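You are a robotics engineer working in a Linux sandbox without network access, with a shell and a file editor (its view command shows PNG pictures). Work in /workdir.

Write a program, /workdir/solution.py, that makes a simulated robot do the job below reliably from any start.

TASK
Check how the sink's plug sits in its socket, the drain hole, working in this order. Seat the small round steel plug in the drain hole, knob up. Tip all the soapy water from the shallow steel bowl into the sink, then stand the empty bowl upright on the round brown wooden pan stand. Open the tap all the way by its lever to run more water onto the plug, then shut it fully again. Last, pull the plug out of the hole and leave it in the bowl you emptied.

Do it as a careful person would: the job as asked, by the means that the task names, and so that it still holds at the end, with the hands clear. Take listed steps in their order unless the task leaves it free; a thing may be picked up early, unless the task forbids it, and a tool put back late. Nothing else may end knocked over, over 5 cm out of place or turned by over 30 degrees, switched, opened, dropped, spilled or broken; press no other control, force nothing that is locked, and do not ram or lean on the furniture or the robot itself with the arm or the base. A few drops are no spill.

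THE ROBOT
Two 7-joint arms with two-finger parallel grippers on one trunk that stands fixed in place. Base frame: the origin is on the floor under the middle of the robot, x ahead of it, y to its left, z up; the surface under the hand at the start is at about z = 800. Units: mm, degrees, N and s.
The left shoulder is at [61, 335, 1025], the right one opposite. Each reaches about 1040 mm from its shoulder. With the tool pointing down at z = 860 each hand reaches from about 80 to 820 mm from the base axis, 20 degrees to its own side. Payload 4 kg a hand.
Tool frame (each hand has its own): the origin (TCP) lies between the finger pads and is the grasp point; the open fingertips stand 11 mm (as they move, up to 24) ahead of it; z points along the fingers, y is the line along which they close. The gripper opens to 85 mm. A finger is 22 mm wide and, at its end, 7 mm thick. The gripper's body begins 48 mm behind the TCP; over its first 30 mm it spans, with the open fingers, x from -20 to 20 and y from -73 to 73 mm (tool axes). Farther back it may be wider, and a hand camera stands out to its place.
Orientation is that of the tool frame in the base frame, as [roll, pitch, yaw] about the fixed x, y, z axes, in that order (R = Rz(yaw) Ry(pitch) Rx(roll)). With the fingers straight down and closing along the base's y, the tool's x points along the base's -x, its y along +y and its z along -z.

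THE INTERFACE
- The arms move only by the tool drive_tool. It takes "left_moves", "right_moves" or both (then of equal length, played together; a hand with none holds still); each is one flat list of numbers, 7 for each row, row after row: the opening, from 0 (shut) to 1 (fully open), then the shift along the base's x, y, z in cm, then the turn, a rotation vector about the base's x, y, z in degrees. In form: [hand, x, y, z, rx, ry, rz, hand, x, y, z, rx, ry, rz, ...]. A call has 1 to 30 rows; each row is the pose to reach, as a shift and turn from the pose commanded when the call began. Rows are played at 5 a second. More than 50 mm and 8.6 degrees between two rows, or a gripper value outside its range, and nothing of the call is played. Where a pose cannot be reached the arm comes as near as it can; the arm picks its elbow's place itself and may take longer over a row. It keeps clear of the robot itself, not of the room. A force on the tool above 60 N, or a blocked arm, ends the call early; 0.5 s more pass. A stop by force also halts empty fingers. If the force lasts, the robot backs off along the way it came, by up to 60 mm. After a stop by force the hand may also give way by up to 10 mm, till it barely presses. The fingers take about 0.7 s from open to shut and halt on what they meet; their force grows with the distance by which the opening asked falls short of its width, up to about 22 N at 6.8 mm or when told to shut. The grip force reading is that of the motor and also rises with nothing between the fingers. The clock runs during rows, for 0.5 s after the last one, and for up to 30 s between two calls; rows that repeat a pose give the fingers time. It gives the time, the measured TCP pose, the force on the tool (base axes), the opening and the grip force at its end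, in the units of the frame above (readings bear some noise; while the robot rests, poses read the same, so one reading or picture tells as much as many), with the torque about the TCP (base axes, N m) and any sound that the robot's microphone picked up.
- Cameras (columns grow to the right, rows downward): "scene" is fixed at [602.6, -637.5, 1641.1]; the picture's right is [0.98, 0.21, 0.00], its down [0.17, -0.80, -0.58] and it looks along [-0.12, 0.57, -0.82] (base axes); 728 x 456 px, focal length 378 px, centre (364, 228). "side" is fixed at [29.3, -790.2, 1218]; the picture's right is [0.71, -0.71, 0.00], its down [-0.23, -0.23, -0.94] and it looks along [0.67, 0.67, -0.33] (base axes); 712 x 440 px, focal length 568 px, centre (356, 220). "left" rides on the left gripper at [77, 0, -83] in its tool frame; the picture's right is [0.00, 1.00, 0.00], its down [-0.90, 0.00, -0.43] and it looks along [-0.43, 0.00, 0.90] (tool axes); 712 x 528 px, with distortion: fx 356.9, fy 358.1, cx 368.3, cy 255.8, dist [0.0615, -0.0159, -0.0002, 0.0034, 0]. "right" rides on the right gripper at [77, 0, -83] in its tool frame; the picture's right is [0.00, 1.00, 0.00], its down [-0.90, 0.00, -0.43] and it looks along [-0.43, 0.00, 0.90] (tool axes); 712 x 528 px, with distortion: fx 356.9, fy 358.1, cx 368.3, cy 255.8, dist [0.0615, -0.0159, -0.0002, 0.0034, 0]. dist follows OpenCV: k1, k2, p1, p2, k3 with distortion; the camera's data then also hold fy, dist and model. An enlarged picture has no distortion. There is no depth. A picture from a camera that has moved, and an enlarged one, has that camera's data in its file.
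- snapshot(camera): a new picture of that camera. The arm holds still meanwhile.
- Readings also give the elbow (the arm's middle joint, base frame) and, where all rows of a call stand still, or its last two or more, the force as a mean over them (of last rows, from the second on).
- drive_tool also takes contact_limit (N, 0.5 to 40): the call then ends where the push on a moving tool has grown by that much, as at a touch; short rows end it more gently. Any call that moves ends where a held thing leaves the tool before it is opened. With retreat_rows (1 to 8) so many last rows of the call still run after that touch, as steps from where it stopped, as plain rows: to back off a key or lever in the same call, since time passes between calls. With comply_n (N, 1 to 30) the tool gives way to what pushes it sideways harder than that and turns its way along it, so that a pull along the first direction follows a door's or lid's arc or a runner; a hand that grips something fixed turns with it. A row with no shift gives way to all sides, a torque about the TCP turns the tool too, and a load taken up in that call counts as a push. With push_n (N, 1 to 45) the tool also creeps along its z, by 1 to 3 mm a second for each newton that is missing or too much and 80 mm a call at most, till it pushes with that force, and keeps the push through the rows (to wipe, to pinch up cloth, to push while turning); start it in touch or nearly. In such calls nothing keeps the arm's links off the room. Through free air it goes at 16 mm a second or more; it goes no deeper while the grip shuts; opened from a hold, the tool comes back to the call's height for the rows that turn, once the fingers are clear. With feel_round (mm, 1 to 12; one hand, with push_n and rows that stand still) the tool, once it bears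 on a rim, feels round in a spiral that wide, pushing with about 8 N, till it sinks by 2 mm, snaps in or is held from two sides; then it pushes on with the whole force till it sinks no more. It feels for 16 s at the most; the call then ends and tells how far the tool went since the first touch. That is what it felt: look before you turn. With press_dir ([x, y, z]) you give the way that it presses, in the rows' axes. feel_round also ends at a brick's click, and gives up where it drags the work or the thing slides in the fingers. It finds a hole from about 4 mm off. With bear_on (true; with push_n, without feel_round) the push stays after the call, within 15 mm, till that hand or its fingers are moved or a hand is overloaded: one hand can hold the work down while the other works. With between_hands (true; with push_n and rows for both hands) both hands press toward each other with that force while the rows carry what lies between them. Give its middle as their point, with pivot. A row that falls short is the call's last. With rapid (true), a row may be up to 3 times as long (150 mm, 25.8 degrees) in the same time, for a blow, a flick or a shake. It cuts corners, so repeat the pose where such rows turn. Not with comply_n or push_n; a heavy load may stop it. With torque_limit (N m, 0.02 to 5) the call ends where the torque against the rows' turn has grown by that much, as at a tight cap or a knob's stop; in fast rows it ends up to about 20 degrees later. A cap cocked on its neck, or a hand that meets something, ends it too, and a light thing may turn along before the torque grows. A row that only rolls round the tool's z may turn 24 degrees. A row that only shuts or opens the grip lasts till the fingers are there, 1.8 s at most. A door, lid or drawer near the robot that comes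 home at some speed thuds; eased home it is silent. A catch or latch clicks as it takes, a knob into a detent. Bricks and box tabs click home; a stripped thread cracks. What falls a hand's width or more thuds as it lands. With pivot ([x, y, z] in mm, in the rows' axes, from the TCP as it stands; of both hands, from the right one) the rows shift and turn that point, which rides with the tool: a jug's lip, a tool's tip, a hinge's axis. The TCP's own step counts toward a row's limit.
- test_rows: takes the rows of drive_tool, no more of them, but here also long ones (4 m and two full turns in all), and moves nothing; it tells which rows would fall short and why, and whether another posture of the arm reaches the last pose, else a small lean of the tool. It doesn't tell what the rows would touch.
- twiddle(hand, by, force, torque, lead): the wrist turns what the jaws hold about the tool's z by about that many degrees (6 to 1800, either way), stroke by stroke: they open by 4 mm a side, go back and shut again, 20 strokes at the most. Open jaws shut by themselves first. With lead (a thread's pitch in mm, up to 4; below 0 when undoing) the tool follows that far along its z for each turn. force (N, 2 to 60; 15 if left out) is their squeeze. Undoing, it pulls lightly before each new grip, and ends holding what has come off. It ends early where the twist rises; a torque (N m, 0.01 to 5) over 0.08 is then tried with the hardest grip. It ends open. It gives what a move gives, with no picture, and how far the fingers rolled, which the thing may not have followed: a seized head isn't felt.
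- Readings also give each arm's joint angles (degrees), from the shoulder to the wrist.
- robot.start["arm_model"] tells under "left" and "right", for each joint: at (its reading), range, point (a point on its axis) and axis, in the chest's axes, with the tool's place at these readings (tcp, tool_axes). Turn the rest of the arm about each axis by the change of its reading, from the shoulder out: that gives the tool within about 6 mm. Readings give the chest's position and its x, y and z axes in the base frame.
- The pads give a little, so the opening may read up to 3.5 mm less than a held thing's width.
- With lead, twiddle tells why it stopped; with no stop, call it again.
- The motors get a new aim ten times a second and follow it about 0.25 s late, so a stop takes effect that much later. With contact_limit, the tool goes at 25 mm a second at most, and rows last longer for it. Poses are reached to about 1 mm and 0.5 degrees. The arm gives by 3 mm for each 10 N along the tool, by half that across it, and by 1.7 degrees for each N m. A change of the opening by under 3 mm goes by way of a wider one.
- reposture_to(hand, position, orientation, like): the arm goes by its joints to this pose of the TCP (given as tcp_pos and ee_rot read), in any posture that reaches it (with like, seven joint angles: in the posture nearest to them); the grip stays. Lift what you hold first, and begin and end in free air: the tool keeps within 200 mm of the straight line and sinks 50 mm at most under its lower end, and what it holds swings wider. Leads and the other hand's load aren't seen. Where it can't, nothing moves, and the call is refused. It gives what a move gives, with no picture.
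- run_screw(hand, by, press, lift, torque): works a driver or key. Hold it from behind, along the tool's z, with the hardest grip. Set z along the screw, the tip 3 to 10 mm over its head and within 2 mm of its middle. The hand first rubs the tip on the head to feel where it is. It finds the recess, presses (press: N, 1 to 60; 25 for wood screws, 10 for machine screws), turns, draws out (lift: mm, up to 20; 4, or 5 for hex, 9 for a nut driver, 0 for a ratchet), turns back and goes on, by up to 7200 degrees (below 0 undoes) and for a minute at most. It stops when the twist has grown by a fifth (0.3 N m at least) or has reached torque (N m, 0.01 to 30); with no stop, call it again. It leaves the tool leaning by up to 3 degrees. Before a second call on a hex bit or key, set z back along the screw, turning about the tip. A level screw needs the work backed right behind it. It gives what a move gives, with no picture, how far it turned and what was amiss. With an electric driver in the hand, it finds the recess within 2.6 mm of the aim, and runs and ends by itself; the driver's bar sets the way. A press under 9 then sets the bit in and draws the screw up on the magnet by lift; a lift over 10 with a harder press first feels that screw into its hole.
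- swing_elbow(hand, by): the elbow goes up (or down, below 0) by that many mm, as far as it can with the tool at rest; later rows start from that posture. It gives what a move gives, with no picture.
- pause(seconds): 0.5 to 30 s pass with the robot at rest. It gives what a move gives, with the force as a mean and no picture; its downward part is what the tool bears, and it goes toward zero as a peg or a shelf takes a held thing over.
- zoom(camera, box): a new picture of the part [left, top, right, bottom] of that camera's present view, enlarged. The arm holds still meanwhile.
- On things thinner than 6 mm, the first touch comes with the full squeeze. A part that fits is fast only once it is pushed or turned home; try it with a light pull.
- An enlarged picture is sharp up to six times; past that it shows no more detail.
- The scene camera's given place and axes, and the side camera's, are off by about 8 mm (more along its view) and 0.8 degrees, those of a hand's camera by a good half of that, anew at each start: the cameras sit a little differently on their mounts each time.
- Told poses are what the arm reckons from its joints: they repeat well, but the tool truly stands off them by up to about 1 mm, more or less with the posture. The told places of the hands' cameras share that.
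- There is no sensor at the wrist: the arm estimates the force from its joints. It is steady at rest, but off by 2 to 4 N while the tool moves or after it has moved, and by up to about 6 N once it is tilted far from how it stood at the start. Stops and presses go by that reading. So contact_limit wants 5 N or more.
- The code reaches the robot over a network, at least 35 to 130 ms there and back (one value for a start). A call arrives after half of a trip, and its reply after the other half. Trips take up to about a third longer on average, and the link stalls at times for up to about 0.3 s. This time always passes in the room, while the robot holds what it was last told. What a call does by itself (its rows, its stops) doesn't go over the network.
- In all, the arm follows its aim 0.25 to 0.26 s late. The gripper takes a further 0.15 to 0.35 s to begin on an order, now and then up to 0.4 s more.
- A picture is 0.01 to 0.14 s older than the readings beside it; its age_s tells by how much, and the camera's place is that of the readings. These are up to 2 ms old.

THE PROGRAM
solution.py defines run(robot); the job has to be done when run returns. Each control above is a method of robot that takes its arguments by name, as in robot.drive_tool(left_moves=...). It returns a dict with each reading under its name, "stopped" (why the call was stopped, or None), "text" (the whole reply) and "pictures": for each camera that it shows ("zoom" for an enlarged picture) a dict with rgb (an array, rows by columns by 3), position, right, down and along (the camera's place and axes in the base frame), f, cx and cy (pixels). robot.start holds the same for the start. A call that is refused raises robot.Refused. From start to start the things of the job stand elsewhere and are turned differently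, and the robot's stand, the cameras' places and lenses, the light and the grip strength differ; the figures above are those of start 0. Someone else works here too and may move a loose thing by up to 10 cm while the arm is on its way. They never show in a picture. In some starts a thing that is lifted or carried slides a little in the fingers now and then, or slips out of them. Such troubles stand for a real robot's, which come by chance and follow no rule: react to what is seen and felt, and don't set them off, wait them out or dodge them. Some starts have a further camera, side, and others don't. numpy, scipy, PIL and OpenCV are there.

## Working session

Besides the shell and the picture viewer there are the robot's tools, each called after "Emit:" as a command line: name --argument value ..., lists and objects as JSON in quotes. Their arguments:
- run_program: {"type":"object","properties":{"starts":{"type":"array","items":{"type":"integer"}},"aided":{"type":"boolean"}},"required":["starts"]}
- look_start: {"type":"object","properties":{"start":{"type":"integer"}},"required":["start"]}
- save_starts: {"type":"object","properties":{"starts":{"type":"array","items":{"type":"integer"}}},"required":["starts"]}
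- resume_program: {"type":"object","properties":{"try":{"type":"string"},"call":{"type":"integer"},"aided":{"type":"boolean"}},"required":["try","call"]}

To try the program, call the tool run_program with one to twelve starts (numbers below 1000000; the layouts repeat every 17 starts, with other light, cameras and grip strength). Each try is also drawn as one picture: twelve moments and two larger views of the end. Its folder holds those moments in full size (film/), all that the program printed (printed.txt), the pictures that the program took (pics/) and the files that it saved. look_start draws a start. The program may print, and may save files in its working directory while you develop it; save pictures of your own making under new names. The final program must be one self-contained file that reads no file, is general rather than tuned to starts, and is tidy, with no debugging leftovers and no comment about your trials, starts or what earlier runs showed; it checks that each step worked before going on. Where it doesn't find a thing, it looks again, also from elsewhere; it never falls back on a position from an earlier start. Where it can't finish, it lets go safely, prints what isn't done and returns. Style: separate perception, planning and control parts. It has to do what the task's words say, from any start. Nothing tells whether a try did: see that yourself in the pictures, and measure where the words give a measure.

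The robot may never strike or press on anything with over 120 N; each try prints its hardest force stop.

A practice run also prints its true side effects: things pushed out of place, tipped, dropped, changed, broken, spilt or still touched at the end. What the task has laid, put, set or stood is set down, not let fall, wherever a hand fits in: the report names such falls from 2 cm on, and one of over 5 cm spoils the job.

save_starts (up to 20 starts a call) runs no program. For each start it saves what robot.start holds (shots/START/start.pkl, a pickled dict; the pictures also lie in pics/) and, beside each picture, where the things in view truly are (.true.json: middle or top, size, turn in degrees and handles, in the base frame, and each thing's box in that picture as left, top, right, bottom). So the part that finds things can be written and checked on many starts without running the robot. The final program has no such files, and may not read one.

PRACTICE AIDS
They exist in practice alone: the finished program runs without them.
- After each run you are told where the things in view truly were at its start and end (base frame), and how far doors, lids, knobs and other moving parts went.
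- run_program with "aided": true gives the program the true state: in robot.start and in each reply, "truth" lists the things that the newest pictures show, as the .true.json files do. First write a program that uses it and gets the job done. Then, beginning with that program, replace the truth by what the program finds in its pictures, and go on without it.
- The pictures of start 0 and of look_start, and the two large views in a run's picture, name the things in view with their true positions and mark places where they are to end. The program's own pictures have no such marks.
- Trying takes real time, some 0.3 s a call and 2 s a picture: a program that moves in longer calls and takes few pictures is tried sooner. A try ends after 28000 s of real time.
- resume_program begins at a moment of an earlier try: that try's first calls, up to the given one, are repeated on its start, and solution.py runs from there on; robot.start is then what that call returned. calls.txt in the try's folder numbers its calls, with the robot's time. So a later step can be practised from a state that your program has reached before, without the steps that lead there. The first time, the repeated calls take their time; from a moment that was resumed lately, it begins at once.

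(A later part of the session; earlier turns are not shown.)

```bash
cd /workdir && cat src/1_see.py
```

```text
# ======================================================================================
# Perception
# ======================================================================================

def small_pose(numbers):
    """Pose of three shifts and a rotation vector."""
    return Pose(np.array(numbers[:3], float), turn(*numbers[3:6]))


def sink_pose(numbers):
    """The sink's frame from the drain's place and a yaw."""
    return Pose(np.array(numbers[:3], float), turn(z=numbers[3]))


NO_SHIFT = small_pose(np.zeros(6))


class View:
    """A picture with its camera. A hand's picture also knows where the fingers hide the room."""

    def __init__(self, picture, mount=NO_SHIFT, tool=None, width=None):
        rgb = np.asarray(picture["rgb"], np.float32)
        self.told = Pose(np.array(picture["position"], float),
                         np.array([picture[axis] for axis in ("right", "down", "along")], float).T)
        self.camera = self.told @ mount
        self.focal = np.array([picture["f"], picture.get("fy") or picture["f"]], float)
        self.centre = np.array([picture["cx"], picture["cy"]], float)
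        self.distortion = np.array(picture.get("dist", np.zeros(5)), float)
        self.size = np.array(rgb.shape[1::-1])
        floor = 0.1 * float(np.mean(rgb)) + 3.0
        self.bright = np.log(cv2.GaussianBlur(rgb.mean(axis=2), (0, 0), 0.8) + floor)
        smooth = np.log(cv2.GaussianBlur(rgb, (0, 0), 2.0) + floor)
        self.warm = 3.0 * (smooth[..., 0] - 0.5 * (smooth[..., 1] + smooth[..., 2]))
        gx, gy = (cv2.Sobel(self.bright, cv2.CV_32F, *order) / 8.0 for order in ((1, 0), (0, 1)))
        self.lines = np.dstack([gx * gx - gy * gy, 2.0 * gx * gy]) / (gx * gx + gy * gy + 0.02 ** 2)[..., None]
        self.tool, self.clear = tool, np.ones(rgb.shape[:2], np.uint8)
        if tool is not None:
            self._hide_fingers(width)

    def hide(self, corners):
        """Leave out what lies behind the hull of these points."""
        cv2.fillConvexPoly(self.clear, cv2.convexHull(self.pixels(corners).astype(np.int32)), 0)

    def _hide_fingers(self, width):
        inner, tip = width / 2.0 - 2.0, 26.0 - 13.0 * (width / 85.0) ** 2
        pad = [(x, y, z) for x in (-13, 13) for y in (inner, inner + 12) for z in (tip, tip - 40)]
        link = [(x, y, tip - 36) for x in (-14, 14) for y in (inner, inner + 18)]
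        link += [(x, y, -60) for x in (-21, 19) for y in (min(inner, 12), inner / 3.5 + 64)]
        for side in (-1, 1):
            for corners in (pad, link):
                self.hide(self.tool.to_world(np.array(corners) * [1, side, 1]))

    def mounted(self, error):
        """This view, with the error in its camera's mounting taken out."""
        view = copy.copy(self)
        view.camera = self.told @ error
        return view

    def unmasked(self):
        view = copy.copy(self)
        view.clear = np.ones_like(self.clear)
        return view

    def pixels(self, points):
        local = self.camera.to_local(points)
        depth = np.maximum(local[..., 2], 1.0)
        x, y = np.clip(local[..., 0] / depth, -1.6, 1.6), np.clip(local[..., 1] / depth, -1.6, 1.6)
        k1, k2, p1, p2, k3 = self.distortion
        r2 = np.minimum(x * x + y * y, 2.0)
        radial = 1.0 + r2 * (k1 + r2 * (k2 + r2 * k3))
        bent = np.stack([x * radial + 2 * p1 * x * y + p2 * (r2 + 2 * x * x),
                         y * radial + 2 * p2 * x * y + p1 * (r2 + 2 * y * y)], axis=-1)
        return np.where(local[..., 2:] > 1.0, bent * self.focal + self.centre, -1.0)

    @staticmethod
    def sample(layer, pixels):
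        table = pixels.astype(np.float32).reshape(-1, pixels.shape[-2], 2)
        return cv2.remap(layer, table, None, cv2.INTER_LINEAR).reshape(pixels.shape[:-1])

    def shows(self, pixels):
        inside = np.all((pixels >= 2.0) & (pixels <= self.size - 3.0), axis=-1)
        return inside & (self.sample(self.clear, pixels) > 0)


@dataclass(frozen=True)
class Outline:
    """Points on a thing's edge, each with the edge's direction and that towards its brighter side.

    The layer says what makes the edge: a step in "bright" or "warm", or "lines" of either sign.
    """
    points: np.ndarray
    along: np.ndarray
    inward: np.ndarray
    layer: str = "bright"

    def at(self, pose):
        return Outline(pose.to_world(self.points), self.along @ pose.R.T, self.inward @ pose.R.T, self.layer)


def circle(radius, z, count, bright_inside=True, layer="bright"):
    angles = np.linspace(0.0, 2.0 * np.pi, count, endpoint=False)
    outward = np.c_[np.cos(angles), np.sin(angles), np.zeros(count)]
    return Outline(radius * outward + UP * z, np.cross(UP, outward), -outward if bright_inside else outward, layer)


def straight_edges(edges, layer="bright"):
    """An outline of edges given as start, end, direction towards the bright side, number of points."""
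    rows = [[point, np.subtract(end, start) / length(np.subtract(end, start)), inward]
            for start, end, inward, count in edges for point in np.linspace(start, end, count)]
    return Outline(*np.array(rows, float).transpose(1, 0, 2), layer)


def rim_outline():
    (x, y), z, corner = SINK_RIM, SINK_DEPTH + 1.0, 22.0
    return straight_edges([([-x, corner - y, z], [-x, y - corner, z], [1, 0, 0], 40),
                           ([corner - x, y, z], [x - corner, y, z], [0, -1, 0], 40),
                           ([corner - x, -y, z], [x - corner, -y, z], [0, 1, 0], 40)])


def fingers_outline():
    """The tips of the fully open fingers, in the tool frame."""
    y = FULL_OPENING / 2.0
    return straight_edges([edge for s in (-1, 1) for edge in (
        ([7.0, s * y, 10.5], [-8.0, s * y, 10.5], [0, 0, 1], 10),
        ([10.0, s * (y + 2), 8.5], [10.0, s * (y + 5), 8.5], [0, 0, 1], 6),
        ([-11.0, s * y, 6.0], [-11.0, s * y, -17.0], [-1, 0, 0], 10))])


FINGERS_OUTLINE = fingers_outline()
RIM_OUTLINE = rim_outline()
DRAIN_OUTLINE = circle(DRAIN_RING_R, 0.0, 36, bright_inside=False)
FLANGE_OUTLINE = circle(DRAIN_FLANGE_R, 0.0, 60, bright_inside=False)
BOWL_OUTLINE = circle(BOWL_R + 0.5, BOWL_H, 90, layer="lines")

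# A shape is the outlines by which a thing is known.
PLUG_TOP_SHAPE = (circle(KNOB_R + 1.0, KNOB_Z, 24, layer="lines"), circle(PLUG_TOP_R, PLUG_H, 36, layer="lines"))
PLUG_SHAPE = (PLUG_TOP_SHAPE[0], circle(PLUG_R, PLUG_H / 2.0, 48, layer="lines"))
PLUG_ON_DARK_SHAPE = (*PLUG_SHAPE, circle(PLUG_R, PLUG_H / 2.0, 48))
BOWL_SHAPE = (BOWL_OUTLINE, circle(BOWL_R + 0.5, BOWL_H, 45))
STAND_SHAPE = (circle(STAND_R, STAND_H / 2.0, 72, layer="warm"),)
STREAM_SHAPE = (straight_edges([([0.0, 0.0, 50.0], [0.0, 0.0, 330.0], [1, 0, 0], 60)], layer="lines"),)


def edge_votes(view, outline, shifts, blur):
    """For each shift of an outline: how many of its points lie on an edge, and how many are in view.

    The edge may be off by about the blur (mm).
    """
    if outline.layer == "lines":
        distance = np.min(np.linalg.norm(shifts + outline.points.mean(axis=0) - view.camera.p, axis=1))
        field = cv2.GaussianBlur(view.lines * view.clear[..., None], (0, 0), max(0.45 * blur * view.focal[0] / distance, 0.6))
        field /= np.linalg.norm(field, axis=2, keepdims=True) + 0.06
    votes, seen = [], []
    for part in np.array_split(shifts, len(shifts) // 4000 + 1):
        points = outline.points + part[:, None]
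        inside, outside = (view.pixels(points + sign * blur * outline.inward) for sign in (1, -1))
        visible = view.shows(inside) & view.shows(outside)
        if outline.layer == "lines":
            middle, (dx, dy) = (inside + outside) / 2.0, np.moveaxis(inside - outside, -1, 0)
            vote = (view.sample(field[..., 0], middle) * (dx * dx - dy * dy)
                    + view.sample(field[..., 1], middle) * 2.0 * dx * dy) / (dx * dx + dy * dy + 1e-9)
            vote = vote * np.abs(vote)
        else:
            layer = getattr(view, outline.layer)
            step = view.sample(layer, inside) - view.sample(layer, outside)
            vote = step / (np.abs(step) + 0.15)
        votes.append(np.sum(visible * vote, axis=1))
        seen.append(visible.sum(axis=1))
    return np.concatenate(votes), np.concatenate(seen)


def trace_edges(view, outline, reach):
    """Look for the edge within reach (mm) of each point. Gives the points in view, and of
    these the edge's pixel, the direction across the edge and whether there is one."""
    middle = view.pixels(outline.points)
    along = view.pixels(outline.points + outline.along) - middle
    inward = view.pixels(outline.points + outline.inward) - middle
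    across = along[:, ::-1] * [1, -1] / (np.linalg.norm(along, axis=1, keepdims=True) + 1e-9)
    scale = np.sum(across * inward, axis=1)
    across *= np.sign(scale)[:, None]
    span = np.maximum(np.abs(scale) * reach, 2.5)
    steps = np.linspace(-1.0, 1.0, 41) * span[:, None]
    line = middle[:, None] + steps[..., None] * across[:, None]
    slope = view.sample(view.bright, line + across[:, None]) - view.sample(view.bright, line - across[:, None])
    if outline.layer == "lines":
        slope = np.abs(slope)
    visible = view.shows(line).all(axis=1)
    best = np.argmax(slope, axis=1)
    rows = np.arange(len(best))
    found = (best > 0) & (best < 40) & (slope[rows, best] > 0.03)
    return visible, line[rows, best], across, found


def fit_outlines(scene_of, guess, spread, reaches, start=None):
    """Fit numbers so that outlines lie on the pictures' edges.

    scene_of turns the numbers into (view, outline) pairs; spread is how far each number may
    be from its guess. Gives the numbers, and for each pair the points on an edge and in view.
    """
    guess, spread = np.array(guess, float), np.array(spread, float)
    numbers = guess if start is None else start
    for reach in reaches:
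        traces = [trace_edges(view, outline, reach) for view, outline in scene_of(numbers)]

        def gaps(trial):
            return [np.sum((view.pixels(outline.points) - edge) * across, axis=1)[visible & found]
                    for (view, outline), (visible, edge, across, found) in zip(scene_of(trial), traces)]

        def misfit(trial):
            gap, softness = np.concatenate(gaps(trial)), max(0.25 * reach, 0.7)
            return np.r_[np.sign(gap) * softness * np.sqrt(np.log1p((gap / softness) ** 2)),
                         2.0 * (trial - guess) / spread]

        numbers = least_squares(misfit, numbers, x_scale=spread, max_nfev=15).x
    return numbers, [(int(np.sum(np.abs(gap) < 2.0)), int(trace[0].sum())) for gap, trace in zip(gaps(numbers), traces)]


def grid(xs, ys, z):
    return np.array([[x, y, z] for x in xs for y in ys], float)


def search(views, shape, shifts, blur, least_seen):
    """How well a shape fits at each shift, 0 to 1, over all the views.

    Points that are hidden count against it once less than the share least_seen is in view.
    """
    votes, seen = np.sum([edge_votes(view, outline, shifts, blur) for view in views for outline in shape], axis=0)
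    return votes / np.maximum(seen, least_seen * sum(len(outline.points) for outline in shape))


def rough_sink(views):
    """The drain's place to about a centimetre, or None."""
    xs, ys = np.arange(400.0, 900.0, 4.0), np.arange(-240.0, 240.0, 4.0)
    shifts = grid(xs, ys, COUNTER_Z - SINK_DEPTH)
    rim = search(views, [RIM_OUTLINE], shifts, 10.0, 0.5 * len(views))
    drain = np.mean([cv2.dilate(search([view], [DRAIN_OUTLINE], shifts, 4.5, 1.0).reshape(len(xs), -1),
                                np.ones((5, 5))).ravel() for view in views], axis=0)
    best = np.argmax(rim + drain)
    return shifts[best] if rim[best] > 0.5 and drain[best] > 0.3 else None


def survey_sink(views, finger_views, rough):
    """The sink's frame and the mounting error of each hand's camera; None if the pictures disagree.

    views are (hand, view) pairs; finger_views are such pairs with the open fingers before the basin.
    """
    def mounts_of(numbers):
        return {hand: small_pose(numbers[4 + 6 * k:]) for k, hand in enumerate(HANDS)}

    def scene_of(numbers, fingers=()):
        sink, mounts = sink_pose(numbers), mounts_of(numbers)
        outlines = RIM_OUTLINE.at(sink), DRAIN_OUTLINE.at(sink)
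        return ([(view.mounted(mounts[hand]), outline) for hand, view in views for outline in outlines]
                + [(view.mounted(mounts[hand]), FINGERS_OUTLINE.at(view.tool)) for hand, view in fingers])

    guess = np.r_[rough, np.zeros(13)]
    spread = [20.0, 20.0, 4.0, 2.0] + [4.0, 4.0, 8.0, 0.5, 0.5, 0.5] * 2
    fingers = [(hand, view.unmasked()) for hand, view in finger_views]
    numbers, _ = fit_outlines(scene_of, guess, spread, (16.0, 9.0, 5.0))
    numbers, support = fit_outlines(lambda trial: scene_of(trial, fingers), guess, spread, (5.0, 3.0, 2.0), numbers)
    on_edge, seen = np.sum(support, axis=0)
    return (sink_pose(numbers), mounts_of(numbers)) if on_edge > 0.65 * seen else None


def in_basin(sink, places, margin=0.0):
    return np.all(np.abs(sink.to_local(places)[..., :2] - [BASIN_MIDDLE_X, 0.0]) < np.array(BASIN_HALF) - margin, axis=-1)


def counter_places(sink, step):
    """Places on the counter around the basin."""
    places = sink.to_world(grid(np.arange(COUNTER_FRONT_X, BACK_WALL_X, step),
                                np.arange(-640.0, SIDE_WALL_Y, step), SINK_DEPTH))
    return places[~in_basin(sink, places)]


def basin_places(sink, step):
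    places = places_around(sink.p, 240.0, step)
    return places[in_basin(sink, places, 40.0)]


def places_around(middle, reach, step):
    offsets = np.arange(-reach, reach + 0.1, step)
    return middle + grid(offsets, offsets, 0.0)


def find_round(view, shape, places, step, least_fit, least_seen=0.5):
    """The foot of a round thing that stands level at one of these places, or None."""
    fits = search([view], shape, places, step, least_seen)
    best, best_fit = None, least_fit
    for _ in range(4):
        rough = places[np.argmax(fits)]
        fits = np.where(np.linalg.norm(places - rough, axis=1) < 4.0 * step, -1.0, fits)
        near = places_around(rough, 1.5 * step, 0.15 * step)
        fine = search([view], shape, near, 0.45 * step, least_seen)
        if fine.max() > best_fit:
            weight = np.maximum(fine - fine.max() + 0.04, 0.0)
            best, best_fit = weight @ near / weight.sum(), fine.max()
    return best


def plug_on_counter(view, sink):
    return find_round(view, PLUG_ON_DARK_SHAPE, counter_places(sink, 4.0), 4.0, 0.56)


def plug_in_basin(view, sink):
    places = basin_places(sink, 3.0)
    if drain_is_open(view, sink):
        places = places[np.linalg.norm(places - sink.p, axis=1) > 20.0]
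    return find_round(view, PLUG_SHAPE, places, 3.0, 0.55)


def plug_in_bowl(view, bowl):
    return find_round(view, PLUG_SHAPE, places_around(bowl + UP * BOWL_FLOOR, 39.0, 3.0), 3.0, 0.48)


def drain_is_open(view, sink):
    """Whether the black ring in the drain shows."""
    return search([view], [DRAIN_OUTLINE], places_around(sink.p, 3.0, 1.0), 4.5, 1.0).max() > 0.7


def plug_on_drain(view, sink):
    """The plug's foot if it lies on or by the drain, dry or under water; else None."""
    if drain_is_open(view, sink):
        return None
    return find_round(view, PLUG_TOP_SHAPE, places_around(sink.p, 30.0, 2.0), 2.0, 0.42)


def drain_middle(view, sink):
    """The middle of the drain's flange as this view has it."""
    flat, [(on_edge, seen)] = fit_outlines(
        lambda xy: [(view, FLANGE_OUTLINE.at(small_pose([*xy, sink.p[2], 0.0, 0.0, 0.0])))],
        sink.p[:2], [3.0, 3.0], (4.0, 2.5, 1.5))
    return np.r_[flat, sink.p[2]] if on_edge > max(0.6 * seen, 20) else sink.p


def bowl_at(view, places):
    return find_round(view, BOWL_SHAPE, places, 5.0, 0.58)


def stand_on_counter(view, sink):
    return find_round(view, STAND_SHAPE, counter_places(sink, 5.0), 5.0, 0.48)


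def stand_beside_bowl(view, sink, bowl):
    """The stand's foot if part of it shows beside the bowl; None if the bowl covers it."""
    view.hide(np.vstack([circle(BOWL_R + 4.0, BOWL_H, 24).points, circle(BOWL_FOOT_R + 4.0, 0.0, 24).points]) + bowl)
    places = counter_places(sink, 5.0)
    places = places[np.linalg.norm((places - bowl)[:, :2], axis=1) < 160.0]
    return find_round(view, STAND_SHAPE, places, 5.0, 0.48, least_seen=0.25)


def bottle_on_counter(view, sink):
    """The foot of the red bottle, the one tall thing by the sink, or None."""
    places = counter_places(sink, 8.0)
    pixels = view.pixels(places[:, None] + np.outer(np.linspace(20.0, 150.0, 8), UP))
    red = np.sum(view.shows(pixels) & (view.sample(view.warm, pixels) > 2.8), axis=1)
    return places[red == red.max()].mean(axis=0) if red.max() >= 4 else None


def stream_fit(view, sink):
    """How clearly a stream of water runs down from the spout, 0 to 1."""
    return float(search([view], STREAM_SHAPE, places_around(sink.to_world(SPOUT_OUTLET * [1, 1, 0]), 9.0, 1.5), 2.5, 0.4).max())
```

```bash
cd /workdir && cat src/2_plan.py src/3_control.py
```

```text
# ======================================================================================
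# Planning
# ======================================================================================

KNOB_IN_TOOL = np.array([-4.0, 0.0, 16.0])      # where the knob lies between the pads
PLUG_LEAN = 36.0
BOWL_LEAN = 30.0                        # puts the pads' diagonal upright on the bowl's wall
LEVER_LEAN = 52.0
POUR_TILT = 102.0
CARRY_HEIGHT = 30.0                     # of a thing's foot over the counter
SAFE_MARGIN = 4.0                       # a way with less room than this is not taken
SWING_MARGIN = 15.0                     # the same for moves by the joints
AMPLE_MARGIN = 30.0                     # more room than this is no better
GOOD_ENOUGH = 52.0                      # a rating at which the search for a better way ends
SWIVELS = (0.0, 30.0, -30.0, 60.0, -60.0)

# The hand as spheres in the tool frame: x, y, z, radius.
HAND_SPHERES = np.array(
    [[0, 0, z, 39] for z in (-105, -140, -175, -210, -245)]
    + [[0, 0, -309, 58], [0, 0, -70, 24], [84, 0, -96, 19], [55, 0, -113, 12], [-38, 0, -100, 27]]
    + [[x, s * y, z, r] for s in (-1, 1)
       for x, y, z, r in ((60, 27, -149, 23), (0, 50, -64, 20), (0, 40, -28, 16), (0, 26, 2, 13))],
    float)


def hand_axes(heading, lean):
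    """Fingers leaning from straight down towards a heading, the camera on the upper side."""
    return turn(z=heading) @ turn(y=-lean) @ np.diag([1.0, -1.0, -1.0])


def bearing(v):
    return float(np.degrees(np.arctan2(v[1], v[0])))


def knob_grip(plug_foot, heading):
    axes = hand_axes(heading, PLUG_LEAN)
    return Pose(plug_foot + UP * KNOB_Z - axes @ KNOB_IN_TOOL, axes)


def plug_way(plug_foot, heading, slant):
    """The way down to the knob: far, near, just above, there. A slant way ducks under the spout."""
    grip, back = knob_grip(plug_foot, heading), -slant * turn(z=heading)[:, 0]
    return [grip.shifted(85.0 * back + 205.0 * UP), grip.shifted(35.0 * back + 70.0 * UP), grip.raised(25.0), grip]


def rim_grip(side, sag=0.0):
    """The tool in the frame of a bowl: origin in the rim's middle, x the way it will pour.

    A lifted bowl sags in the fingers; the hand makes up for that.
    """
    return Pose(np.array([-2.0, -side * (BOWL_R - 3.0), -15.0]),
                turn(x=side * (BOWL_FLARE + sag)) @ hand_axes(0.0, BOWL_LEAN))


def bowl_grip(bowl_foot, heading, side, sag=0.0):
    return bowl_frame(bowl_foot + UP * BOWL_H, heading) @ rim_grip(side, sag)


def bowl_frame(rim_middle, heading, tilt=0.0):
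    return Pose(np.asarray(rim_middle, float), turn(z=heading) @ turn(y=tilt))


def pour_way(sink, side, heading, sag):
    """Tool poses that take the bowl from level to tipped out, its lip staying over the basin."""
    poses = []
    for tilt in np.linspace(0.0, POUR_TILT, 7):
        share = tilt / POUR_TILT
        middle = [BASIN_MIDDLE_X - 10.0, side * (75.0 - 25.0 * share), SINK_DEPTH + BOWL_H + CARRY_HEIGHT - 28.0 * share]
        poses.append(bowl_frame(sink.to_world(middle), heading, tilt) @ rim_grip(side, sag))
    return poses


def bowl_place(sink, stand):
    """Where the bowl's foot goes on the stand: in the middle, unless the rim would meet the wall."""
    place = sink.to_local(stand) + UP * STAND_H
    place[0] = min(place[0], BACK_WALL_X - BOWL_R - 5.0)
    return sink.to_world(place)


def lever_grip(sink, heading, angle):
    """The tool holding the lever's rod when the lever is opened by this angle."""
    axes = turn(x=LEVER_SPLAY) @ hand_axes(heading, LEVER_LEAN)
    shut = Pose(LEVER_HANDLE - 6.0 * axes[:, 2], axes)
    return sink @ shut.turned(turn(y=-angle), LEVER_PIVOT)


def camera_over(place, height, heading, lean=25.0):
    """The tool pose whose camera looks at a place from this height."""
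    axes = hand_axes(heading, lean)
    sight = axes @ np.array([-0.43, 0.0, 0.90])
    camera = np.asarray(place, float) + sight * height / sight[2]
    return Pose(camera - axes @ np.array([77.0, 0.0, -83.0]), axes)


def subdivide(start, waypoints, step, angle):
    """Poses along straight lines through the waypoints, at most step and angle apart."""
    poses = []
    for goal in waypoints:
        count = int(np.ceil(max(length(goal.p - start.p) / step,
                                length(turn_between(start.R, goal.R)) / angle, 1e-6)))
        poses += [start.towards(goal, k / count) for k in range(1, count + 1)]
        start = goal
    return poses


class Kinematics:
    """An arm's joints, from the model that the robot gives."""

    REACH_UNIT = 300.0                  # mm that weigh as much as a radian
    UPPER_ARM_ROLL, ELBOW, WRIST_BEND = 2, 3, 5

    def __init__(self, start, hand):
        model = start["arm_model"][hand]
        chest = Pose(np.array(start["chest position"], float), np.array(start["chest axes"], float).T)
        self.home = np.array(model["at"], float)
        self.low, self.high = np.array(model["range"], float).T
        self.points = chest.to_world(model["point"])
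        axes = np.array(model["axis"], float) @ chest.R.T
        self.axes = axes / np.linalg.norm(axes, axis=1, keepdims=True)
        self.tool = chest @ Pose(np.array(model["tcp"], float), np.array(model["tool_axes"], float).T)
        self.shoulder = self.points[1]

    def forward(self, joints):
        """The tool's pose, with a point on each joint's axis and the axes."""
        R, p, points, axes = np.eye(3), np.zeros(3), [], []
        for point, axis, angle in zip(self.points, self.axes, joints - self.home):
            points.append(R @ point + p)
            axes.append(R @ axis)
            step = turn(*(axis * angle))
            p, R = p + R @ (point - step @ point), R @ step
        return Pose(p, R) @ self.tool, np.array(points), np.array(axes)

    def solve(self, joints, goal, rounds, fixed=None):
        """Joints for a pose by least motion, as the robot picks them; None if out of reach."""
        for _ in range(rounds):
            tool, points, axes = self.forward(joints)
            error = np.r_[(goal.p - tool.p) / self.REACH_UNIT, np.radians(turn_between(tool.R, goal.R))]
            if length(error) < 2e-3:
                return joints
            jacobian = np.vstack([np.cross(axes, tool.p - points).T / self.REACH_UNIT, axes.T])
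            if fixed is not None:
                jacobian[:, fixed] = 0.0
            change = np.degrees(jacobian.T @ np.linalg.solve(jacobian @ jacobian.T + 1e-4 * np.eye(6), error))
            joints = np.clip(joints + change * min(1.0, 20.0 / (np.abs(change).max() + 1e-9)), self.low, self.high)
        return None

    def follow(self, joints, poses):
        """The postures along a row of close poses; None if one is out of reach."""
        postures = []
        for pose in poses:
            joints = self.solve(joints, pose, 6)
            if joints is None:
                return None
            postures.append(joints)
        return postures

    def posture(self, goal, swivel):
        """Joints for a pose with the elbow up and swung aside by this roll of the upper arm."""
        for roll in (0.0, 110.0, -110.0):
            seed = np.array([0.8 * swivel, 25.0, swivel, 95.0, 0.0, 55.0, roll])
            joints = self.solve(seed, goal, 25, fixed=self.UPPER_ARM_ROLL)
            if joints is not None:
                return joints
        return None

    def joint_room(self, joints):
        """Degrees to the nearest joint limit or the stretched elbow; a straight wrist is less good."""
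        return min(np.min(joints - self.low), np.min(self.high - joints), joints[self.ELBOW] - 15.0,
                   11.0 + 0.3 * abs(joints[self.WRIST_BEND]))

    def spheres(self, joints):
        tool, points, _ = self.forward(joints)
        shoulder, elbow, wrist = points[1], points[self.ELBOW], points[self.WRIST_BEND]
        return np.vstack([np.c_[np.linspace(shoulder, elbow, 8)[1:], np.linspace(54.0, 72.0, 7)],
                          np.c_[np.linspace(elbow, wrist, 7)[1:], np.linspace(64.0, 50.0, 6)],
                          np.c_[tool.to_world(HAND_SPHERES[:, :3]), HAND_SPHERES[:, 3]]])


class Room:
    """What an arm must keep clear of: counter, basin, walls, shelf, tap and loose things."""

    def __init__(self, sink):
        self.sink = sink
        self.loose = {}
        arc = np.linspace(0.0, np.pi, 21)
        column_x = LEVER_PIVOT[0]
        self.tap = np.vstack([
            [[column_x, 0.0, z, 24.0] for z in np.arange(SINK_DEPTH, 265.0, 15.0)],
            [[column_x, 0.0, z, 13.0] for z in np.arange(270.0, SPOUT_ARC_Z, 15.0)],
            [[column_x + SPOUT_ARC_R * (np.cos(a) - 1), 0.0, SPOUT_ARC_Z + SPOUT_ARC_R * np.sin(a), 13.0]
             for a in arc],
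            [[SPOUT_OUTLET[0], 0.0, z, 14.0] for z in np.arange(SPOUT_OUTLET[2], SPOUT_ARC_Z, 12.0)]])

    def put(self, name, foot, radius, height):
        """Note an upright thing that stands in the way."""
        self.loose[name] = (np.asarray(foot, float), radius, height)

    def remove(self, name):
        self.loose.pop(name, None)

    def clearance(self, spheres, other_arm, ignore=()):
        centres, radii = spheres[:, :3], spheres[:, 3]
        local = self.sink.to_local(centres)
        x, y, z = local.T
        corner = 50.0
        outside = np.abs(np.c_[x - BASIN_MIDDLE_X, y]) - (np.array(BASIN_HALF) - 10.0 - corner)
        to_basin_wall = corner - np.linalg.norm(np.maximum(outside, 0.0), axis=1)
        beside = np.maximum(np.maximum(to_basin_wall, COUNTER_FRONT_X - x), 0.0)
        above = z - SINK_DEPTH
        gaps = [np.where(beside > 0, np.hypot(beside, np.maximum(above, 0.0)), above), z,
                BACK_WALL_X - x, SIDE_WALL_Y - y,
                np.linalg.norm(np.maximum((local - SHELF_CORNER) * [-1, 1, -1], 0.0), axis=1),
                *(np.hypot(np.maximum(y - edge, 0.0), np.maximum(above - height, 0.0)) for edge, height in NEXT_COUNTER),
                self._to_spheres(local, self.tap), self._to_spheres(centres, other_arm) - 20.0]
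        for name, (foot, radius, height) in self.loose.items():
            if name not in ignore:
                out = np.linalg.norm((centres - foot)[:, :2], axis=1) - radius
                gaps.append(np.hypot(np.maximum(out, 0.0), np.maximum(centres[:, 2] - foot[2] - height, 0.0)))
        return float(np.min(np.array(gaps) - radii))

    @staticmethod
    def _to_spheres(points, spheres):
        return np.min(np.linalg.norm(points[:, None] - spheres[:, :3], axis=2) - spheres[:, 3], axis=1)


class Planner:
    """Rehearses an arm's ways on its model, and picks the one with the most room."""

    def __init__(self, arms, room):
        self.arms, self.room = arms, room

    def margins(self, arm, postures, ignore=()):
        """For each posture the lesser of its clearance and its (weighted) room in the joints."""
        other = next(a for a in self.arms.values() if a is not arm)
        obstacle = other.model.spheres(other.joints)
        return np.array([min(self.room.clearance(arm.model.spheres(q), obstacle, ignore),
                             2.0 * arm.model.joint_room(q), AMPLE_MARGIN) for q in postures])

    def rate(self, arm, waypoints, ignore=(), swing=None):
        """How much room a way has; -inf if it is unsafe.

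        It begins where the arm is. With swing, the arm gets to the first waypoint by moving its
        joints straight to these angles.
        """
        postures, start = [arm.joints], arm.pose
        if swing is not None:
            postures, start, waypoints = list(np.linspace(arm.joints, swing, 20)), waypoints[0], waypoints[1:]
        rest = arm.model.follow(postures[-1], subdivide(start, waypoints, 30.0, 7.0))
        if rest is None:
            return -np.inf
        margins = self.margins(arm, postures + rest, ignore)
        needed = np.r_[np.full(len(postures), SWING_MARGIN), np.full(len(rest), SAFE_MARGIN)]
        if np.any(margins < np.minimum(needed, margins[0] - 1.0)):
            return -np.inf
        return float(margins[1:].min() + margins.mean())

    def choose(self, arm, options, way_of, ignore=()):
        """The option whose way, from where the tool is, has the most room. Earlier ones are preferred."""
        return self._best([(0.5 * rank, option) for rank, option in enumerate(options)],
                          lambda option: self.rate(arm, way_of(option), ignore))

    def choose_with_posture(self, arm, options, way_of, ignore=()):
        """Likewise, with the joint angles in which to begin the way."""
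        postures = {}

        def rate(choice):
            way = way_of(choice[0])
            postures[choice] = arm.model.posture(way[0], choice[1])
            return -np.inf if postures[choice] is None else self.rate(arm, way, ignore, postures[choice])

        choice = self._best([(0.5 * rank + abs(swivel) / 20.0, (option, swivel))
                             for rank, option in enumerate(options) for swivel in SWIVELS], rate)
        return choice[0], postures[choice]

    @staticmethod
    def _best(priced_options, rate):
        best, best_score = None, -np.inf
        for price, option in sorted(priced_options, key=lambda entry: entry[0]):
            if best_score >= GOOD_ENOUGH - price:
                break
            score = rate(option) - price
            if score > best_score:
                best, best_score = option, score
        if best is None:
            raise Trouble("the arm has no safe way there")
        return best


def headings_near(heading, spread=135.0, step=15.0):
    offsets = sorted(np.arange(-spread, spread + 1.0, step), key=abs)
    return [heading + offset for offset in offsets]


# ======================================================================================
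# Control
# ======================================================================================

ROWS_PER_SECOND, MAX_ROWS = 5, 30
JOINT_SPEED = 42.0                      # faster than this, the robot swings the elbow as it likes
SWING_STEP = 28.0                       # longer moves by the joints do not keep to a straight course


class Link:
    """The robot, with its latest readings."""

    def __init__(self, robot):
        self.robot = robot
        self.readings = dict(robot.start)

    def call(self, tool, **arguments):
        try:
            reply = getattr(self.robot, tool)(**arguments)
        except self.robot.Refused as refusal:
            raise Trouble(f"{tool} was refused: {refusal}") from refusal
        self.readings.update(reply)
        return reply


class Arm:
    """Smooth moves, guarded moves, the grip and the camera of one arm."""

    def __init__(self, link, hand):
        self.link, self.hand = link, hand
        self.side = 1.0 if hand == "left" else -1.0
        self.model = Kinematics(link.robot.start, hand)
        self.opening = min(self.width, FULL_OPENING)
        self.mount = NO_SHIFT

    def _read(self, name):
        return np.array(self.link.readings[f"{self.hand}_{name}"], float)

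    @property
    def pose(self):
        return Pose(self._read("tcp_pos"),
                    Rotation.from_euler("xyz", self._read("ee_rot"), degrees=True).as_matrix())

    @property
    def joints(self):
        return self._read("joint angles")

    @property
    def width(self):
        return float(self._read("grip_width"))

    def look(self):
        picture = self.link.call("snapshot", camera=self.hand)["pictures"][self.hand]
        return View(picture, self.mount, self.pose, self.width)

    def weigh(self, seconds=1.0):
        """The downward force on the resting tool."""
        self.link.call("pause", seconds=seconds)
        return -float(self._read("wrist_force")[2])

    def play(self, poses, **options):
        """One row for each pose. Returns why the robot stopped early, or None."""
        for first in range(0, len(poses), MAX_ROWS):
            start, rows = self.pose, []
            for pose in poses[first:first + MAX_ROWS]:
                rows += [self.opening / FULL_OPENING, *((pose.p - start.p) / 10.0), *turn_between(start.R, pose.R)]
            reply = self.link.call("drive_tool", **{f"{self.hand}_moves": [float(v) for v in rows]}, **options)
            if reply["stopped"]:
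                return reply["stopped"]
        return None

    def glide(self, waypoints, speed, turn_rate):
        """Move through waypoints, easing in and out. Returns why it stopped early, or None."""
        poses = [self.pose, *subdivide(self.pose, waypoints, 15.0, 3.5)]
        spans = np.array([max(length(b.p - a.p) / speed, length(turn_between(a.R, b.R)) / turn_rate, 1e-3)
                          for a, b in zip(poses, poses[1:])])
        postures = self.model.follow(self.joints, poses)
        if postures is not None:
            spans = np.maximum(spans, np.abs(np.diff(postures, axis=0)).max(axis=1) / JOINT_SPEED)
        marks = np.r_[0.0, np.cumsum(spans)]
        count = max(2, int(np.ceil(marks[-1] * ROWS_PER_SECOND * np.pi / 2.0)))
        legs = int(np.ceil(count / (MAX_ROWS - 1)))
        eased = (1.0 - np.cos(np.linspace(0.0, np.pi, int(np.ceil(count / legs)) + 1)[1:])) / 2.0
        for leg in range(legs):
            rows = []
            for moment in marks[-1] * (leg + eased) / legs:
                k = min(int(np.searchsorted(marks, moment)), len(spans)) - 1
                rows.append(poses[k].towards(poses[k + 1], (moment - marks[k]) / spans[k]))
            stopped = self.play(rows + rows[-1:])
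            if stopped:
                return stopped
        return None

    def press(self, waypoints, force):
        """Creep through waypoints until something pushes back. True if it was stopped."""
        return self.play(subdivide(self.pose, waypoints, 3.5, 2.0), contact_limit=force) is not None

    def grip(self, opening):
        self.opening = opening
        self.play([self.pose])

    def swing(self, pose, joints):
        """Go to a pose along a straight course of the joints. Returns why it stopped early, or None."""
        count = int(np.ceil(max(np.abs(joints - self.joints).max(), 1.0) / SWING_STEP))
        postures = np.linspace(self.joints, joints, count + 1)[1:]
        for posture, goal in zip(postures, [self.model.forward(q)[0] for q in postures[:-1]] + [pose]):
            angles = Rotation.from_matrix(goal.R).as_euler("xyz", degrees=True)
            stopped = self.link.call("reposture_to", hand=self.hand, position=goal.p.tolist(),
                                     orientation=angles.tolist(), like=posture.tolist())["stopped"]
            if stopped:
                return stopped
        return None
```

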